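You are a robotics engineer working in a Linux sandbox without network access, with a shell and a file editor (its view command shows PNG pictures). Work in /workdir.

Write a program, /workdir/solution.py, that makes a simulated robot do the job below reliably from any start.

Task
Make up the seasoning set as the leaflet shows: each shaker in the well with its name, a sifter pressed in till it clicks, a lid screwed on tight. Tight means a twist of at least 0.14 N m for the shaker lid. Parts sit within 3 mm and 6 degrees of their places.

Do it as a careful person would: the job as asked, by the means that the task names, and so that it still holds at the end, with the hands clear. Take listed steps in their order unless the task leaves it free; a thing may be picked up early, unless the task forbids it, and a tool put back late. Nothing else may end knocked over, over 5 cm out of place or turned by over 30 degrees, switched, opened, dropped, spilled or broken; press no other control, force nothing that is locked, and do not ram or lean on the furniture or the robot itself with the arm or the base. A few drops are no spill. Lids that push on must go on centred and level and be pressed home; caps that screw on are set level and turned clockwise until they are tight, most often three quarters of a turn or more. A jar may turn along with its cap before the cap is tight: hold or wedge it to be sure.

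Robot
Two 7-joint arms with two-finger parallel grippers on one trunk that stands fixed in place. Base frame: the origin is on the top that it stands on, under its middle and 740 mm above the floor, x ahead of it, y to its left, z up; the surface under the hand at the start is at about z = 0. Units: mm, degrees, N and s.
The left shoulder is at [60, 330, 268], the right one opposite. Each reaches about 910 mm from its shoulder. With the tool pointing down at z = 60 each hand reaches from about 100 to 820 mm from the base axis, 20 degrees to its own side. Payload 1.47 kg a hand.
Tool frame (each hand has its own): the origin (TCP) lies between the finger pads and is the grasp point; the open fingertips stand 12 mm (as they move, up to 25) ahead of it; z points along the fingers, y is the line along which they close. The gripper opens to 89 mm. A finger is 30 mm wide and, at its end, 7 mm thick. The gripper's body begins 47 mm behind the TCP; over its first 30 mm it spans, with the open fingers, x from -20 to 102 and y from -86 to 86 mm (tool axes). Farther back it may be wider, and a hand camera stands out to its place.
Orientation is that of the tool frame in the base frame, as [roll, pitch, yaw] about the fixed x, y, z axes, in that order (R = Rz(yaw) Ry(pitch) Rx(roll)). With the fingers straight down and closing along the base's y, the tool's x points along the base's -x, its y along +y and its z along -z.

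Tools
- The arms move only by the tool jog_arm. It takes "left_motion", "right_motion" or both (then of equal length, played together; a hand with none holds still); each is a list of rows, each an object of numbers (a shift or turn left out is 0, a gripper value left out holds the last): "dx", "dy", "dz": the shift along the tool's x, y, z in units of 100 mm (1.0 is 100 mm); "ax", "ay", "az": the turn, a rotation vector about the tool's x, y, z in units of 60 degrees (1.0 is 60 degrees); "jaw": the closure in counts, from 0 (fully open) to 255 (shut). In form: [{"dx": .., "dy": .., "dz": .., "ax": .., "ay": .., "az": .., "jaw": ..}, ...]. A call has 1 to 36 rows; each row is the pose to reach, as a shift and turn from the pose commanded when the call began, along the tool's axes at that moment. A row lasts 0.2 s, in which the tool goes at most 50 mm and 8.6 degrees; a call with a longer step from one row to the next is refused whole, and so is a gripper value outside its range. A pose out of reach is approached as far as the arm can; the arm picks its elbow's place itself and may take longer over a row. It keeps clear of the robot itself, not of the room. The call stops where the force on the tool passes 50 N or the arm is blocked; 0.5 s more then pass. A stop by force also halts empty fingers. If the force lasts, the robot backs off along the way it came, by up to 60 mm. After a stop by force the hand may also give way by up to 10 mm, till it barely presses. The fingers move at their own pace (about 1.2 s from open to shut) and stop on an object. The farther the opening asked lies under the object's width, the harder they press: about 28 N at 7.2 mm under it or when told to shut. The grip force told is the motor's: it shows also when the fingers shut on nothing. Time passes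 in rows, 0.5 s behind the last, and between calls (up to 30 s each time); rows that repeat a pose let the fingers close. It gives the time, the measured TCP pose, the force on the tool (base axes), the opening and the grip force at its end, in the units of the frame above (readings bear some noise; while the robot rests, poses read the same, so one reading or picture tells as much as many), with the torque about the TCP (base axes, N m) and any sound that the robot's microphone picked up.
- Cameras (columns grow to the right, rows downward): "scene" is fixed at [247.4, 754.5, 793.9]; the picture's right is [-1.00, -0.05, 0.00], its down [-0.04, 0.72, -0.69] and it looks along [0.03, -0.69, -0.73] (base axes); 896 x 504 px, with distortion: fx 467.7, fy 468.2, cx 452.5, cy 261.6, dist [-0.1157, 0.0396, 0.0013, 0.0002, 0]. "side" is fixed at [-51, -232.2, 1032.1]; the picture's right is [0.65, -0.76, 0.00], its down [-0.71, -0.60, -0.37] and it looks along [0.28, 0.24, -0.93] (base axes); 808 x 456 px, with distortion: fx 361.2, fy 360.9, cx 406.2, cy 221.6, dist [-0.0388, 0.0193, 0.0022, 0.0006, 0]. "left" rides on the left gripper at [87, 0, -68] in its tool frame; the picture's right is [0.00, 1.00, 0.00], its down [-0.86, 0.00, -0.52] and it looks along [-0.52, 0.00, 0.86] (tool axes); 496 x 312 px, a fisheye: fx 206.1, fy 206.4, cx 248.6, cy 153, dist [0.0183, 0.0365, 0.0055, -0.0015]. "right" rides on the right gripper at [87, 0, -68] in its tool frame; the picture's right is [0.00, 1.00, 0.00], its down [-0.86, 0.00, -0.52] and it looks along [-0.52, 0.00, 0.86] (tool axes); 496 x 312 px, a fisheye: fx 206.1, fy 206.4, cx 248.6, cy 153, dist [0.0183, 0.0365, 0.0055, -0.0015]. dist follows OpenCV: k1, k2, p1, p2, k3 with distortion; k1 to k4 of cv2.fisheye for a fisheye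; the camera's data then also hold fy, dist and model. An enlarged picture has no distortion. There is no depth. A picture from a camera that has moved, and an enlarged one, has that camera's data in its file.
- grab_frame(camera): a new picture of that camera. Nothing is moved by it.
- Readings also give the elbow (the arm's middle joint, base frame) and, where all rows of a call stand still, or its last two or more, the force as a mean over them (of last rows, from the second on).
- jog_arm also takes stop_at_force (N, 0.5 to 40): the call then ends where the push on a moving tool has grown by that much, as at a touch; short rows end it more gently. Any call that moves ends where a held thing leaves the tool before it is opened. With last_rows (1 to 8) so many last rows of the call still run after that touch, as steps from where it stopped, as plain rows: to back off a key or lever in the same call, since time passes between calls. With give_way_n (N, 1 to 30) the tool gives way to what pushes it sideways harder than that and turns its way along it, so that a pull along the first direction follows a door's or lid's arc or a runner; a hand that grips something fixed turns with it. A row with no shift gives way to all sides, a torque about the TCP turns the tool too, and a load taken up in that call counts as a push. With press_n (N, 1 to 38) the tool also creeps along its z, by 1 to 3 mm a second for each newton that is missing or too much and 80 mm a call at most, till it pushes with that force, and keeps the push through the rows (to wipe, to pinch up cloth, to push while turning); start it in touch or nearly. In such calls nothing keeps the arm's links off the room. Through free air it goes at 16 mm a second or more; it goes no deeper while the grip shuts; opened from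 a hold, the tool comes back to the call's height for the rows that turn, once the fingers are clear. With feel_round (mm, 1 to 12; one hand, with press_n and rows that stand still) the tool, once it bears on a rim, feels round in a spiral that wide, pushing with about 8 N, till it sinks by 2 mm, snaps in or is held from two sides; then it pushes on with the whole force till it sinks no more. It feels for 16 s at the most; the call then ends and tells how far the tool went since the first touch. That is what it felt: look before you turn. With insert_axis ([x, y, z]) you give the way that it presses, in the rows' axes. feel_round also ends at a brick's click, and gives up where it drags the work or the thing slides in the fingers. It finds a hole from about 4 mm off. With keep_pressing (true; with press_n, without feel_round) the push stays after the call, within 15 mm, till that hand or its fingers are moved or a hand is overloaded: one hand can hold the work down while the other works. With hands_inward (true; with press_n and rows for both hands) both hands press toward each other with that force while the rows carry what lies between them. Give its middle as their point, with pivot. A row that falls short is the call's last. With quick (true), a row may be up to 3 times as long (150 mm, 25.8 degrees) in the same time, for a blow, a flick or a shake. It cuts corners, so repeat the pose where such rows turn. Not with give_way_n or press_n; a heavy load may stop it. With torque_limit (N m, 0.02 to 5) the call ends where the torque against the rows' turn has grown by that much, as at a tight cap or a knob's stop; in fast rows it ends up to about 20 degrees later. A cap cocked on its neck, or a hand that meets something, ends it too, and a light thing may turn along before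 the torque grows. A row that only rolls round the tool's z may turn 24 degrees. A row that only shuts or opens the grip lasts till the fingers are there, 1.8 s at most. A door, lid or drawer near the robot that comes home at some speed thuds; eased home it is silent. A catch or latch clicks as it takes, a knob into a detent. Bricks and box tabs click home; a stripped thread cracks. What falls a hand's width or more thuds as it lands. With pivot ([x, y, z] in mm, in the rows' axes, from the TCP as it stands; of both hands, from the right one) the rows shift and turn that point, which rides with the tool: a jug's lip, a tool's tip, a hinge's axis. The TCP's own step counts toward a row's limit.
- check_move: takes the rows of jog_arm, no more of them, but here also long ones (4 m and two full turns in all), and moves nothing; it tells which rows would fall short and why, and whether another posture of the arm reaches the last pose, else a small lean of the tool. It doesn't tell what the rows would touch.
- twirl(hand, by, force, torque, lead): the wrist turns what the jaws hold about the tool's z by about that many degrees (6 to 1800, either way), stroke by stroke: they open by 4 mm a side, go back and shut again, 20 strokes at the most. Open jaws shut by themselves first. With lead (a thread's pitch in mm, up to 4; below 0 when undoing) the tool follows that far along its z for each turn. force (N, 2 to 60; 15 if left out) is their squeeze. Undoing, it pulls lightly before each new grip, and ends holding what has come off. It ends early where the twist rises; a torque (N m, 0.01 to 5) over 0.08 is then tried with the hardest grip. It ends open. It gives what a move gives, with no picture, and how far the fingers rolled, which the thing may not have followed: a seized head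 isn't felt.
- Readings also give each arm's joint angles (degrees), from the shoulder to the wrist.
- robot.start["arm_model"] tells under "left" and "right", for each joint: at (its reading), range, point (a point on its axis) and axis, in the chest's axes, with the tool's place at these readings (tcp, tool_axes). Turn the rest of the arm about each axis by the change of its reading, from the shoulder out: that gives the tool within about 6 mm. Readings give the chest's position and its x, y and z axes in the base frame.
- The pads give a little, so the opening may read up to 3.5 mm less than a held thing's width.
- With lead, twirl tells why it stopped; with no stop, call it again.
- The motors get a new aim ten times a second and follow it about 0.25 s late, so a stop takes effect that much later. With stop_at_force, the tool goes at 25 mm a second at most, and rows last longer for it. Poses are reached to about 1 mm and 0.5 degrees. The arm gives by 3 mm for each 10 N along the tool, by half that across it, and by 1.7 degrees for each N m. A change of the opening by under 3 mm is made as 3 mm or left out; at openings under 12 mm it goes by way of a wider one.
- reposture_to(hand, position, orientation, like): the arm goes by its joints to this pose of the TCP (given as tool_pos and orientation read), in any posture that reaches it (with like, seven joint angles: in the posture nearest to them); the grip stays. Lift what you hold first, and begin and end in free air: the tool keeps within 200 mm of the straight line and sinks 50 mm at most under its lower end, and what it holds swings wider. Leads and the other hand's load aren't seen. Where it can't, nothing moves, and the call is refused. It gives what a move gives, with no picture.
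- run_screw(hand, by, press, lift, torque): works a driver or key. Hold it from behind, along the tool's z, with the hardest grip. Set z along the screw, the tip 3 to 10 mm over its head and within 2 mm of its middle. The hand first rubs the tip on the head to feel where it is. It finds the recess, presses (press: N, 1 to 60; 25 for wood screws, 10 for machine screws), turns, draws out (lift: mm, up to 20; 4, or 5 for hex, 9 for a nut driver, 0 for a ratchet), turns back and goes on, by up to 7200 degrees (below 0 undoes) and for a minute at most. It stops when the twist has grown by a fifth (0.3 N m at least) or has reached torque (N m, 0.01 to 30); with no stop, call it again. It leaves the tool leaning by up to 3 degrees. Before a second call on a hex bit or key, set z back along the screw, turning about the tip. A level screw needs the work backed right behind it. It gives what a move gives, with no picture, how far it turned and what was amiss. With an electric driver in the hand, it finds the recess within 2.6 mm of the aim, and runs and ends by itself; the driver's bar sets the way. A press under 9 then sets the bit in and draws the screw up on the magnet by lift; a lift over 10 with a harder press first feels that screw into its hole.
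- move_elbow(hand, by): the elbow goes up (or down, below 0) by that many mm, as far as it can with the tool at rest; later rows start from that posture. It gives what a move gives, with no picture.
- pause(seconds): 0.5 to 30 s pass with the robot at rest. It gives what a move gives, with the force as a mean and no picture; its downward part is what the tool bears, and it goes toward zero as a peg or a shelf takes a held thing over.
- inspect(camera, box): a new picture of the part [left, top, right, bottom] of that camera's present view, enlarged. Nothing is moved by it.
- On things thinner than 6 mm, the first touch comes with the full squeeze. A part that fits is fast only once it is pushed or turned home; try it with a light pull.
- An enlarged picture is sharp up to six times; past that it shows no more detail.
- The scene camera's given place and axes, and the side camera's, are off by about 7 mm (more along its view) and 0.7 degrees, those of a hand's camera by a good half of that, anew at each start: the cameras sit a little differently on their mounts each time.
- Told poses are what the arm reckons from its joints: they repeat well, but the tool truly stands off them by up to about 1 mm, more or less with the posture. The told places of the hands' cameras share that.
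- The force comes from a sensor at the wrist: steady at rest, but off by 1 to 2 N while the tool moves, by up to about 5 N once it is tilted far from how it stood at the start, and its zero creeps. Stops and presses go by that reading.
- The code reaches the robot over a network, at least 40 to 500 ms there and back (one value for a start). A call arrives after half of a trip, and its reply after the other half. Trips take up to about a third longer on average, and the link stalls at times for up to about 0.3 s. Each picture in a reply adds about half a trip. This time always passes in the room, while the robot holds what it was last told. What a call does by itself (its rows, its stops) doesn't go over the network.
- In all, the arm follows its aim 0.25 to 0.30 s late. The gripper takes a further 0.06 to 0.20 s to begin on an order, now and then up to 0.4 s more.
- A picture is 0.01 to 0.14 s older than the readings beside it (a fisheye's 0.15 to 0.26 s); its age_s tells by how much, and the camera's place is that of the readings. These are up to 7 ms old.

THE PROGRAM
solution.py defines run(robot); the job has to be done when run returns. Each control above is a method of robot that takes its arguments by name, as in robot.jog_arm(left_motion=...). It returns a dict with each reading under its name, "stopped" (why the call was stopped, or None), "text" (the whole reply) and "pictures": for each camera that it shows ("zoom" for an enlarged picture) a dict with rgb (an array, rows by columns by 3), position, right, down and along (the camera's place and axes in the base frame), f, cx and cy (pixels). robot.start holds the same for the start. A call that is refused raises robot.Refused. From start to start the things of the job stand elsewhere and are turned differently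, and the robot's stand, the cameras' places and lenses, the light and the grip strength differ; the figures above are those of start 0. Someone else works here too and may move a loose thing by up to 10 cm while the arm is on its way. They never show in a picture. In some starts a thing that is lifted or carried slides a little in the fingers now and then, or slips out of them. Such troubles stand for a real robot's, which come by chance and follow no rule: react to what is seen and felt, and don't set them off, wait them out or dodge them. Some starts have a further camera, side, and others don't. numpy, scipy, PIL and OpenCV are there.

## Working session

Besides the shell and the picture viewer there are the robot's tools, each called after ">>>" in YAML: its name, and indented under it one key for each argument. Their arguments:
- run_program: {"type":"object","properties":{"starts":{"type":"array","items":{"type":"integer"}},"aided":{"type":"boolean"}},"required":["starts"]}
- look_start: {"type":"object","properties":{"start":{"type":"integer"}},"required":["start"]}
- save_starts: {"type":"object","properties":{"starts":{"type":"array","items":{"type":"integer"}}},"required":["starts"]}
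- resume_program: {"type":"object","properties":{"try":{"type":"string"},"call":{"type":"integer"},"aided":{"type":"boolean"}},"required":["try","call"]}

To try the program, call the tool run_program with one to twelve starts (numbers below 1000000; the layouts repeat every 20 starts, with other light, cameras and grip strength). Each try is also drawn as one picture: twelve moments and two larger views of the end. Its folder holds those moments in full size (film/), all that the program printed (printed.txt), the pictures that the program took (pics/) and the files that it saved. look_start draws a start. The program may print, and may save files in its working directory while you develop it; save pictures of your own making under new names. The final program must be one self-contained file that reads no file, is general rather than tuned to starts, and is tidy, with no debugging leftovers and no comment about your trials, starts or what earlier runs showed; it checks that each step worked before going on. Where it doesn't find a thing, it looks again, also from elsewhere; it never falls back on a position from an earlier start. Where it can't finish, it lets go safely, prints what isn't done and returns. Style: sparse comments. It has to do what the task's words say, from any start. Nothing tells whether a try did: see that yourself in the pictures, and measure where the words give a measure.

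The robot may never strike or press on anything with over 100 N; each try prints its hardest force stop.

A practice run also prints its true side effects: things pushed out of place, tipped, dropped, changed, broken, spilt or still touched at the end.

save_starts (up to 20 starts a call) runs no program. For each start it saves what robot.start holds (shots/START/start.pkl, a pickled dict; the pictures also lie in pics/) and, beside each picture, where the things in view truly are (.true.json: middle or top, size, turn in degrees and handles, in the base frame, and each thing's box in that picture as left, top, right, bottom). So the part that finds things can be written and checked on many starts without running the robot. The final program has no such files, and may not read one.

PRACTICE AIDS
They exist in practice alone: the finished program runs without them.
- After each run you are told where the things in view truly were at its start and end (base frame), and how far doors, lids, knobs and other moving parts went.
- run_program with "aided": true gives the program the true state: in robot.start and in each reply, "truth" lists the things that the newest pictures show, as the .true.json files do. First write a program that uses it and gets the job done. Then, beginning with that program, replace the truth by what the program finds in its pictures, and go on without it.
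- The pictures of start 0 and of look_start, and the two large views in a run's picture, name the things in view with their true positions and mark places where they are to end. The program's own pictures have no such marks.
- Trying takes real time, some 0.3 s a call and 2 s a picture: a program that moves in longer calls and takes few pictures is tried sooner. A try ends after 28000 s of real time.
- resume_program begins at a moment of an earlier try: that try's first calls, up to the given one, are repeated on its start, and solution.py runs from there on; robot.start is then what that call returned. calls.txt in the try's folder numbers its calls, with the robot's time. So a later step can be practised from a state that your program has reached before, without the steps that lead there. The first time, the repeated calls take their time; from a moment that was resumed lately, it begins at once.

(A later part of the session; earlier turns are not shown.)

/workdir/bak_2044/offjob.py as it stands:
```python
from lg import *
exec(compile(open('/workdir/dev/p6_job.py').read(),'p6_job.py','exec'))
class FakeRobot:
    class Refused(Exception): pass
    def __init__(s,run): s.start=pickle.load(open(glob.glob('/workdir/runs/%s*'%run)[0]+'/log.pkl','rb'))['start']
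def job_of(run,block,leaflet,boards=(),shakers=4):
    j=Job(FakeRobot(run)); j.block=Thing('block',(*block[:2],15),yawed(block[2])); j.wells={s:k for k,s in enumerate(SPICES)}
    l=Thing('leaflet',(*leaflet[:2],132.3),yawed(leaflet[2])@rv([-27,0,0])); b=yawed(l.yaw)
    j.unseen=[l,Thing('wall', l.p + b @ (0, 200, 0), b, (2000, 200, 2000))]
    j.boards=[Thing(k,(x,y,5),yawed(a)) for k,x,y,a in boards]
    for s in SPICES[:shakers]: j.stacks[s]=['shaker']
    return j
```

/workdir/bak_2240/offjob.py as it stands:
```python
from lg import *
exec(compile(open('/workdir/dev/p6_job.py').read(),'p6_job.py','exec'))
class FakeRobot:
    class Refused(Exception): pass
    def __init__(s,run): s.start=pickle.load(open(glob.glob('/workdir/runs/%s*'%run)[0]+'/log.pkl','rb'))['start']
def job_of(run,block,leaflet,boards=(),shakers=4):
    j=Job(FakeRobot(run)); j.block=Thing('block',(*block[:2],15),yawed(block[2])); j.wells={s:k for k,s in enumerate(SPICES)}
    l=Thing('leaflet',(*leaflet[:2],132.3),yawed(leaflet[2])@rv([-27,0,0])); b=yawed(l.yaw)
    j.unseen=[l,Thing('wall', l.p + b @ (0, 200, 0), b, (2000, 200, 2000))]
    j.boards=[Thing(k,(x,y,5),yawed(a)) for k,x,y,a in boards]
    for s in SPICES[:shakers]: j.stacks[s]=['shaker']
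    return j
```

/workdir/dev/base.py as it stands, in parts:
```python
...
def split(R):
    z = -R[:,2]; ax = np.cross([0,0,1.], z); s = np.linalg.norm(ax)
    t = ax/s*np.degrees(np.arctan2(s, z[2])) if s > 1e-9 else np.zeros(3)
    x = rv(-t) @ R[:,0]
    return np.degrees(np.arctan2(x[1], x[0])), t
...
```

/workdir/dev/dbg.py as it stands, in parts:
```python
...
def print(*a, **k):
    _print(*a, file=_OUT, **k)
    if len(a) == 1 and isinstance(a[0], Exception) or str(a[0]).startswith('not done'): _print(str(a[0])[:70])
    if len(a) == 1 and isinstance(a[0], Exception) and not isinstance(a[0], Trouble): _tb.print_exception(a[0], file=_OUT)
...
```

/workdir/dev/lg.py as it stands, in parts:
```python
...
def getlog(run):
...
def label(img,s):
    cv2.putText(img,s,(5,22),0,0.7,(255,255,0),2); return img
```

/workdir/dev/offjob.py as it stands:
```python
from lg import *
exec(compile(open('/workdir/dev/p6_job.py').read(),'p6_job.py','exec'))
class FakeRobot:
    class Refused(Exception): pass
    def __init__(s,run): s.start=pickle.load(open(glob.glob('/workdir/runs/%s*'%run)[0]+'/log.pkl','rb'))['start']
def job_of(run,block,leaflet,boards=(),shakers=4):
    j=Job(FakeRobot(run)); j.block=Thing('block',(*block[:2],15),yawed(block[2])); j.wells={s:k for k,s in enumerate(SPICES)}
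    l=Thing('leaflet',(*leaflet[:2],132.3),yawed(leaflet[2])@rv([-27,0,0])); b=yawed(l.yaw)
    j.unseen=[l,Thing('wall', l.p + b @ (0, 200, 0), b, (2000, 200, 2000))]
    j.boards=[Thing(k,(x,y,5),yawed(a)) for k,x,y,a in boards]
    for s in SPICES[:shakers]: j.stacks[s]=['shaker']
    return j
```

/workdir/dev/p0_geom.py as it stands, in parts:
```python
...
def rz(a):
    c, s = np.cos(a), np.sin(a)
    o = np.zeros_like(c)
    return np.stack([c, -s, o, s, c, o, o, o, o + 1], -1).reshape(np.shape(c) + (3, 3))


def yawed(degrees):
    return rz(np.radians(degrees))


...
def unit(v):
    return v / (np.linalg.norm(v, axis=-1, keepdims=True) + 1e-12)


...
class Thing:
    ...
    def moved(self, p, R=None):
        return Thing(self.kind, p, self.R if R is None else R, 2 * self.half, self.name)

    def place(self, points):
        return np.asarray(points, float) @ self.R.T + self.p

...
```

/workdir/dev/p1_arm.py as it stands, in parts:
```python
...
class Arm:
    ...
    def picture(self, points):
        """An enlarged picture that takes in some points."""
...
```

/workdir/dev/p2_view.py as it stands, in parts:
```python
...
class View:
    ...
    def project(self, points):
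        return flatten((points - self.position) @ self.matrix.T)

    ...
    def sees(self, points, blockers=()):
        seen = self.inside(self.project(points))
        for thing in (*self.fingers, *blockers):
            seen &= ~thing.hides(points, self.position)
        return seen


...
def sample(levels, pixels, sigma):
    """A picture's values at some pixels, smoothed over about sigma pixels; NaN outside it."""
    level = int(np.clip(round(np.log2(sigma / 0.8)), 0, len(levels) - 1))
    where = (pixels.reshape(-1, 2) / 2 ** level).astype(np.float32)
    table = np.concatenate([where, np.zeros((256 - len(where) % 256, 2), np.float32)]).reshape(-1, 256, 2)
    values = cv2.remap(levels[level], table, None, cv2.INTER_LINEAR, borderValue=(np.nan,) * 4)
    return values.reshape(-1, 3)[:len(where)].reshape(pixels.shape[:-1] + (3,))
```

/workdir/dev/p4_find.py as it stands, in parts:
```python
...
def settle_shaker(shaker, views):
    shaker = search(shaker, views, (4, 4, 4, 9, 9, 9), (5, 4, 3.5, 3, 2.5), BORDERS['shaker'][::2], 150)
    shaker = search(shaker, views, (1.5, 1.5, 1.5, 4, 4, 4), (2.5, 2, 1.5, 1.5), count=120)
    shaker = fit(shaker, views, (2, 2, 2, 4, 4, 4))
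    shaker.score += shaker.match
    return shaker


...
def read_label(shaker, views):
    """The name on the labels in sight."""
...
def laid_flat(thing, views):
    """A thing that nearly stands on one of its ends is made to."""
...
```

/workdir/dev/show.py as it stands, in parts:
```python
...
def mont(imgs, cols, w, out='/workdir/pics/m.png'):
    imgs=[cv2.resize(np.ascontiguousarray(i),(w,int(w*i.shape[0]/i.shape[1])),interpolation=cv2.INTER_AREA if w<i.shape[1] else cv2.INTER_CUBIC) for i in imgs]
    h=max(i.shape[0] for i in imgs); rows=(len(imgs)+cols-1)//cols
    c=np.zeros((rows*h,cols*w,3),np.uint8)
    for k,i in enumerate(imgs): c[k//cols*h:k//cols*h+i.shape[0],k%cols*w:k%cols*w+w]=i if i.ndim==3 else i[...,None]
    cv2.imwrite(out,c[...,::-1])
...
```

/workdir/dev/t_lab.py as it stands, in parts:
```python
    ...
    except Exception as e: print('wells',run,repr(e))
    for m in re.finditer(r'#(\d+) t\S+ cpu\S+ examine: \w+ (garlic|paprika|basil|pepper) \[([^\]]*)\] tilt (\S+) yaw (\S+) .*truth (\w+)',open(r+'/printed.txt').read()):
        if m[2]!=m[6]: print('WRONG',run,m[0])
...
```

```bash
cd /workdir/runs; sed -n 1,50p 029_start303/dbg.txt | cut -c1-200; grep -n -B6 -A8 "finds no way" 029_start301/dbg.txt | cut -c1-200; grep -c refused 029*/dbg.txt
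```

```text
#114 t125 cpu36.2 survey: {'garlic': 0, 'paprika': 1, 'basil': 2, 'pepper': 3} [-2.9  3.6 -0.4  0.1  0.2 -0.2] [ 0.5  0.7 10.5 -0.2  0.1  0.3]
  block [300.4 102.5  15. ] tilt 0.0 yaw -84.2 s0.00 m0.95
  leaflet [541.2  84.  132.3] tilt 27.0 yaw -86.6 s0.70 m0.37
  shaker board [319.7 381.7   5. ] tilt 0.0 yaw 0.2 s1.96 m0.42
  lid board [ 327.  -215.7    5. ] tilt 0.0 yaw -0.3 s2.18 m0.76
  shaker [273.7 427.4  46.8] tilt 0.3 yaw -6.9 s1.70 m0.59
  shaker [254.5 357.9  46.6] tilt 0.7 yaw 1.6 s1.41 m0.59
  shaker [346.8 312.5  46.7] tilt 0.2 yaw -9.8 s1.24 m0.50
  shaker [365.8 473.3  46.9] tilt 0.5 yaw 74.5 s0.93 m0.44
  sifter [ 255.5 -143.4   16.4] tilt 1.3 yaw 29.7 s1.15 m0.77
  sifter [ 345.7 -125.8   16.5] tilt 1.3 yaw 1.1 s1.15 m0.74
  sifter [ 367.  -231.    16.5] tilt 1.1 yaw 57.2 s1.13 m0.72
  sifter [ 255.1 -215.4   16.4] tilt 0.8 yaw 29.6 s1.12 m0.74
  lid [ 401.4 -169.5   20.4] tilt 1.4 yaw 5.5 s0.92 m0.69
  lid [ 408.7 -309.5   20. ] tilt 0.6 yaw 8.3 s0.90 m0.71
  lid [ 193.6 -274.2   10.1] tilt 1.8 yaw -9.2 s0.84 m0.61
  lid [ 326.9 -287.7   20. ] tilt 0.9 yaw -2.8 s0.80 m0.60
  doubts 
#126 t169 cpu0.6 examine: left garlic [365.9 472.8  46. ] tilt 0.0 yaw 74.2 s0.00 m0.82 | truth garlic shaker d=[-0.1  0.8  0. ] tilt 0 yaw -106.0
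#136 t187 cpu0.0 take: left p [365.7 473.   67.4] head 164 slant 0 w 41.9 seen m0.86 load [-0.4 -0.  21.5] lean [0. 0.]
#145 t202 cpu0.2 gauge_load: load [-0.6  0.8 21.4] lean [0.8 0.4] | truth garlic shaker d=[-0.4  0.3 -0.5] tilt 1 yaw -84.0
#146 t202 cpu0.0 gauge_seat: garlic [300.7 216.2  46. ] head -174
   felt down to [301.  215.8  45.8] short of goal [ 0.2 -0.5  2.8] F [0.2, -0.5, -0.2]  | truth garlic shaker d=[ 0.   0.8 -0.2] tilt 0 yaw -84.0
#153 t213 cpu0.0 done: garlic shaker
a shaker's label is not readable
#169 t236 cpu0.8 examine: left paprika [273.5 427.3  46. ] tilt 0.0 yaw -8.0 s0.00 m0.86 | truth paprika shaker d=[-0.5  1.3  0. ] tilt 0 yaw -98.0
#178 t249 cpu0.0 take: left p [274.3 427.7  67.2] head -98 slant 0 w 41.9 seen m0.89 load [ 0.5  0.  21.4] lean [0. 0.]
#186 t259 cpu0.4 gauge_load: load [ 1.9  0.7 21.4] lean [0.1 0.1] | truth paprika shaker d=[-0.8 -0.  -0.1] tilt 0 yaw -174.0
#187 t259 cpu0.1 gauge_seat: paprika [308.  141.4  46. ] head -174
   felt down to [308.2 141.2  46. ] short of goal [ 0.2 -0.2  3. ] F [0.0, -0.5, 0.1]  | truth paprika shaker d=[-0.8  0.2 -0. ] tilt 0 yaw -174.0
#192 t269 cpu0.0 done: paprika shaker
a shaker's label is not readable
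#207 t289 cpu0.7 examine: left basil [347.  312.1  45.7] tilt 0.0 yaw 78.7 s0.00 m0.87 | truth basil shaker d=[-0.   1.1 -0.3] tilt 0 yaw 79.0
#215 t303 cpu0.0 take: left p [347.6 312.4  67.1] head 78 slant 0 w 41.9 seen m0.88 load [-0.6 -0.  21.3] lean [0. 0.]
#223 t312 cpu0.2 gauge_load: load [-1.3 -0.5 21. ] lean [ 0.  -0.2] | truth basil shaker d=[-0.3  0.4  0.2] tilt 0 yaw 6.0
#224 t312 cpu0.0 gauge_seat: basil [315.6  67.2  46. ] head 6
   felt down to [315.9  67.   46.1] short of goal [ 0.3 -0.2  3.1] F [0.3, -0.1, 0.2]  | truth basil shaker d=[-0.1  0.   0.1] tilt 0 yaw 6.0
#234 t327 cpu0.0 done: basil shaker
#253 t352 cpu1.3 examine: right pepper [254.8 355.6  45.9] tilt 0.0 yaw 1.2 s0.00 m0.86 | truth pepper shaker d=[-0.2 -0.4 -0.1] tilt 0 yaw 1.0
#264 t370 cpu0.0 take: right p [255.4 355.4  67.9] head 1 slant 0 w 41.9 seen m0.92 load [-0.5 -0.  22. ] lean [0. 0.]
#272 t384 cpu0.2 gauge_load: load [-1.2 -1.3 21.6] lean [-0.1  0. ] | truth pepper shaker d=[-0.2 -0.1  0.4] tilt 0 yaw -174.0
#273 t384 cpu0.0 gauge_seat: pepper [323.5  -8.3  46. ] head -174
   felt down to [323.6  -8.5  46.3] short of goal [ 0.2 -0.2  3.3] F [-1.3, -0.3, 0.5]  | truth pepper shaker d=[ 0.6 -0.5  0.3] tilt 0 yaw -174.0
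#279 t394 cpu0.0 done: pepper shaker
#297 t419 cpu1.1 examine: left sifter [ 344.3 -125.3   15.5] tilt 0.0 yaw 0.9 s0.00 m0.78 | truth sifter d=[-0.7  0.7 -0.5] tilt 0 yaw 1.0
#305 t432 cpu0.0 take: left p [ 343.9 -125.4   39.3] head -14 slant 0 w 32.3 seen m0.87 load [ 0.1 -0.  23.5] lean [0. 0.]
#313 t444 cpu0.3 gauge_load: load [ 0.4  0.9 23. ] lean [-0.4  0.2] | truth sifter d=[-0.1  0.4  1. ] tilt 1 yaw -159.0
#314 t444 cpu0.1 gauge_seat: garlic [301.1 216.   80.5] head -174
   felt down to [301.3 215.7  83.7] short of goal [ 0.  -0.4  6.2] F [0.2, -0.2, 0.6]  | truth sifter d=[0.3 0.7 1.7] tilt 0 yaw -159.0
   #334 insert/press_sifter jog_arm [301.9 215.6 110.2] w 0.0  ['heard: snap']
69-#407 t583 cpu0.0 take: left p [ 274.1 -165.5   40.2] head 30 slant 0 w 33.6 seen m0.90 load [ 0.1  0.  23.8] lean [0. 0.]
70-#413 t593 cpu0.3 gauge_load: load [ 0.5 -0.8 24. ] lean [-0.1  0. ] | truth sifter d=[-0.3 -0.7  1.2] tilt 0 yaw -127.0
71-#414 t593 cpu0.1 gauge_seat: basil [267.6 115.4  80.5] head 173
72-   felt down to [268.  114.7  82.4] short of goal [ 0.5 -0.8  4.9] F [-0.6, -1.2, 0.5]  | truth sifter d=[-0.  -1.3  0.4] tilt 0 yaw -127.0
73-   #426 insert/press_sifter jog_arm [268.7 114.4 110.1] w 0.0  ['heard: snap']
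74-#426 t611 cpu0.0 done: basil sifter
75:the right arm finds no way to [-101. -254.  174.]
76-#444 t649 cpu7.3 examine: right sifter [  42.7 -215.3    6.1] tilt 0.0 yaw 37.5 s0.00 m0.91 | truth sifter d=[0.7 1.7 0.1] tilt 0 yaw -22.0
77-#453 t673 cpu0.0 take: right p [  52.6 -208.    29.6] head -142 slant 50 w 33.6 seen m0.92 load [-9.9  0.  24.2] lean [ 0. 50.]
78-   !! put_down/go/travel reposture_to reposture_to was refused: it found no way there; nothing moved
79-#463 t690 cpu2.2 put_down: sifter [215.5 -90.2  15.5] tilt 0.0 yaw -30.0 s0.00 m0.00 slant 50
80-#471 t701 cpu1.6 examine: right sifter [214.7 -88.2  16.2] tilt 0.0 yaw 29.9 s0.00 m0.90 | truth sifter d=[0.7 1.8 0.2] tilt 0 yaw -90.0
81-#480 t716 cpu0.0 take: right p [214.  -87.5  40.3] head -106 slant 0 w 32.4 seen m0.96 load [ 0.5 -0.  24. ] lean [0. 0.]
82-#487 t727 cpu0.3 gauge_load: load [ 1.6  1.4 23.9] lean [-0.5 -0.1] | truth sifter d=[0.5 1.  1.1] tilt 1 yaw -172.0
83-#488 t727 cpu0.1 gauge_seat: pepper [260.1  43.3  80.5] head 173
029_start301/dbg.txt:1
029_start303/dbg.txt:0
029_start307/dbg.txt:0
029_start308/dbg.txt:0
```

```bash
cd /workdir/dev; cat > t_lab3.py <<'E'
from offjob import *
import lib
L=getlog('029_start303')
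_sr=lib.spice_read
def spy(l): print(l); return _sr(l)
lib.spice_read=spy
ims=[]
for k0,k1 in ((153,169),(192,207),(234,253)):
    V=[(e['k'],e['view'](),e) for e in L[k0:k1] if e['picture'] is not None]
    for (k,a,e),(_,b,_) in zip(V[::2],V[1::2]):
        c=[t for t in e['truth'] if 'shaker' in t['name'] and 'board' not in t['name'] and 'lid' not in t['name']]
        t=min(c,key=lambda t:np.linalg.norm(a.project(t['centre'])-248))
        s=lib.settle_shaker(Thing('shaker',t['centre'],yawed(t['yaw'])),[a,b]); s=lib.laid_flat(s,[a,b])
        print(k,t['name'],lib.read_label(s,[a,b]))
        ims+=[a.picture['rgb'],b.picture['rgb']]
mont(ims,5,300)
E
python3 t_lab3.py
```

```text
[-0.01  0.12  0.37 -0.01]
158 basil shaker None
[-0.23  0.7  -0.14  0.24]
166 paprika shaker paprika
[ 0.    0.11  0.38 -0.03]
198 basil shaker None
[ 0.12 -0.05  0.78  0.  ]
204 basil shaker basil
[-0.07  0.26 -0.01  0.62]
248 pepper shaker pepper
```

View /workdir/pics/m.png

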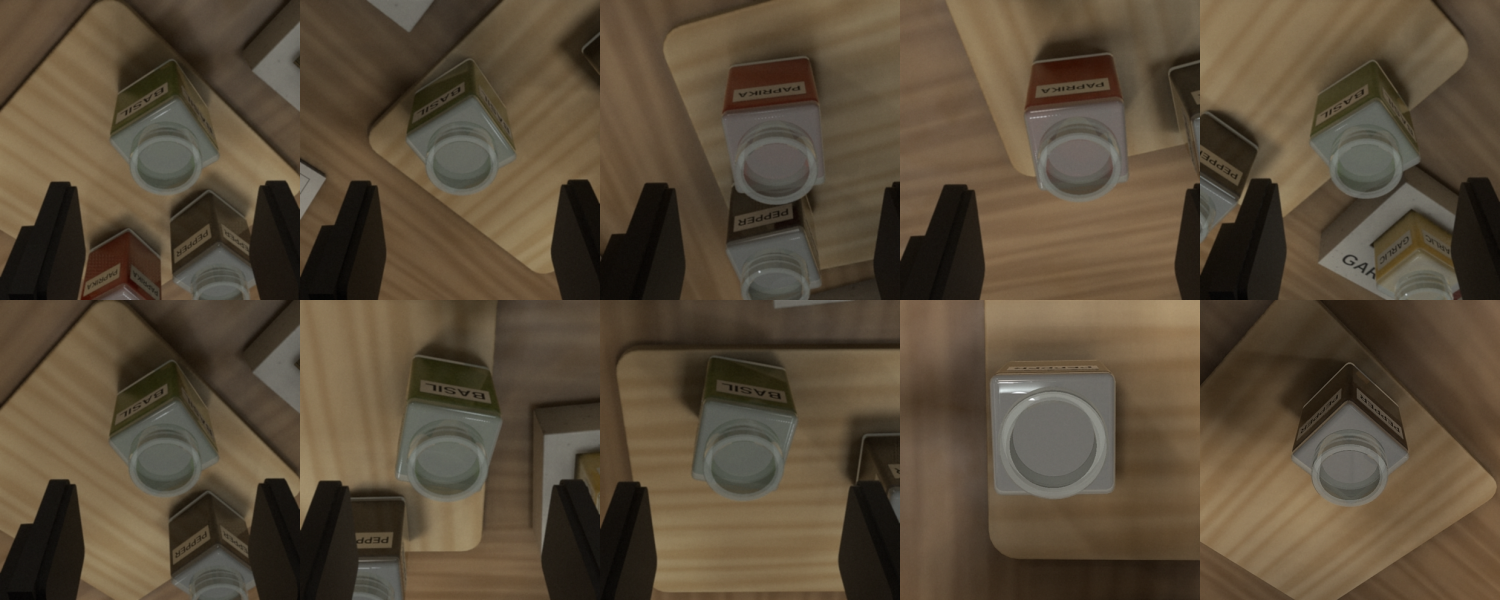

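```bash
cd /workdir/dev; cat > t_lab4.py <<'E'
from offjob import *
import os,re,lib,gc
OUT=[]
def faces(shaker,views):
    R=[]
    for view, turn in itertools.product(views, rz(np.arange(4) * np.pi / 2)):
        side = shaker.moved(shaker.p, shaker.R @ turn)
        shown = unit(view.position - side.place([21, 0, 4])) @ side.R[:, 0]
        if shown<0.2: continue
        u, v = np.meshgrid(np.arange(-20,20,0.2), np.arange(14,-6,-0.2))
        P = side.place(np.stack([u*0+21.2,u,v],-1))
        R.append((shown, view.sees(P), sample(view.tinted, view.project(P), 0.7)[..., 0]))
    return R
for r in sorted(glob.glob('/workdir/runs/02[0-3679]*')):
    run=os.path.basename(r); L=V=None; gc.collect(); L=getlog(run)
    txt=open(r+'/dbg.txt' if os.path.exists(r+'/dbg.txt') else r+'/printed.txt').read()
    for m in re.finditer(r'#(\d+) t\S+ cpu\S+ examine: \w+ (garlic|paprika|basil|pepper) \[([^\]]*)\] tilt (\S+) yaw (\S+) .*truth (\w+)',txt):
        if float(m[4])!=0: continue
        V=[e['view']() for e in [e for e in L[:int(m[1])] if e['picture'] is not None][-2:]]
        OUT.append((run,m[6],faces(Thing('shaker',[float(x) for x in m[3].split()],yawed(float(m[5]))),V)))
    if run=='029_start303':
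        for k in (158,198):
            V=[e['view']() for e in [e for e in L[k-1:] if e['picture'] is not None][:2]]
            OUT.append((run,'basil',faces(lib.laid_flat(lib.settle_shaker(Thing('shaker',(347,312,46),yawed(79)),V),V),V)))
pickle.dump(OUT,open('labels.pkl','wb'))
ims=[]
for run,name,F in OUT[-12:]:
    for shown,seen,l in F:
        l=np.nan_to_num(l,nan=np.nanmean(l)); im=np.exp(l-np.percentile(l,95))*200
        ims.append(label(np.repeat(im.clip(0,255).astype(np.uint8)[...,None],3,2).copy(),'%.2f'%shown))
mont(ims,6,200)
E
time timeout 550 python3 t_lab4.py
```

```text
real	0m20.580s
user	0m17.245s
sys	0m2.780s
```

View /workdir/pics/m.png

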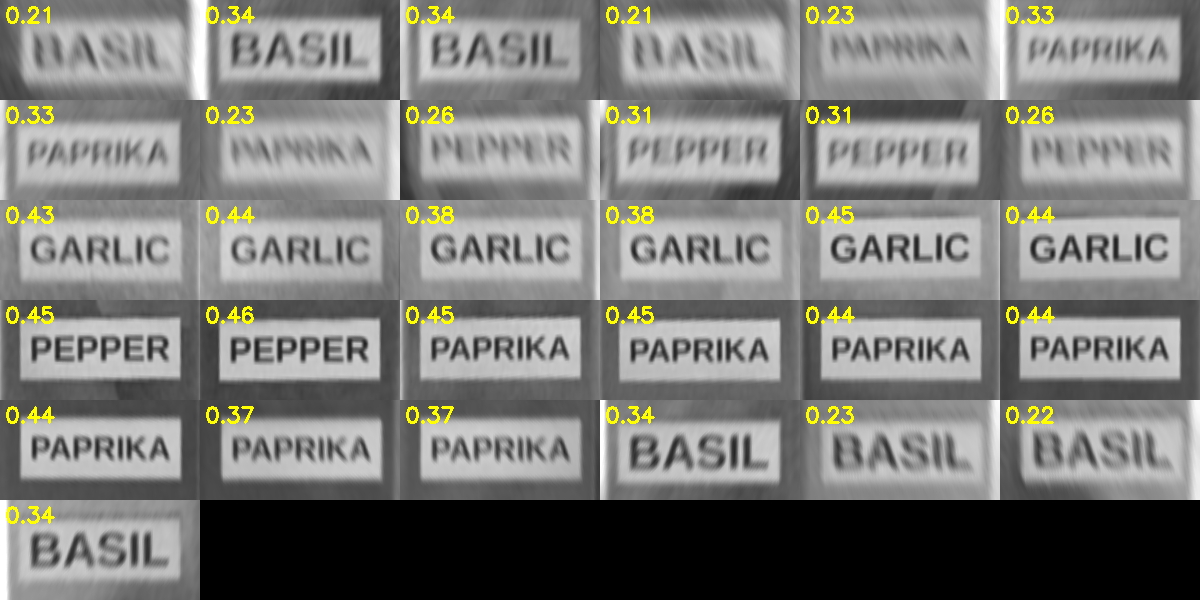

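```bash
cd /workdir/dev && ls && wc -l p*.py && cat build.sh && diff <(cat /workdir/bak_0300/solution_tidy1.py | wc -l) <(wc -l < /workdir/solution.py)
```

```text
a.txt
b.txt
base.py
build.sh
cal.pkl
calls.py
capdata.py
caps.pkl
collect.py
data.py
dbg.py
drops.py
dry.py
e1.py
e_reach.py
ed.py
exp.py
faces.pkl
fake.py
kin.py
labels.pkl
lg.py
lib.py
mont.py
offjob.py
p0_geom.py
p1_arm.py
p2_view.py
p3_fit.py
p4_find.py
p5_plan.py
p6_job.py
self.pkl
shakers.pkl
show.py
sm.py
stray.py
t1.py
t2.py
t_0.py
t_11.py
t_19.py
t_202.py
t_203.py
t_206.py
t_207.py
t_a.py
t_blk.py
t_blk2.py
t_c2.py
t_c3.py
t_c4.py
t_c5.py
t_cal.py
t_caps.py
t_drop.py
t_fb.py
t_find.py
t_fl.py
t_flip.py
t_fol.py
t_held.py
t_ins.py
t_jumps.py
t_lab.py
t_lab2.py
t_lab3.py
t_lab4.py
t_lay.py
t_lid.py
t_loads.py
t_map.py
t_mc.py
t_prof.py
t_read.py
t_reg.py
t_reg2.py
t_seat.py
t_self.py
t_self2.py
t_self3.py
t_sh.py
t_sh2.py
t_sm.py
t_sm2.py
t_v.py
t_wells.py
x_collect.py
x_drop.py
x_head.py
x_lid.py
x_release.py
x_stress.py
  196 p0_geom.py
  290 p1_arm.py
   60 p2_view.py
  213 p3_fit.py
  243 p4_find.py
  191 p5_plan.py
  515 p6_job.py
 1708 total
#!/bin/bash
# build.sh [debug files...]
cd /workdir/dev
python3 - "$@" <<'P'
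import sys, glob
parts=[open(f).read().strip('\n') for f in sorted(glob.glob('p[0-9]_*.py'))+sys.argv[1:]]
open('/workdir/solution.py','w').write('\n\n\n'.join(parts)+'\n')
P
python3 -m py_compile /workdir/solution.py && wc -l /workdir/solution.py
1c1
< 1714
---
> 1797
```

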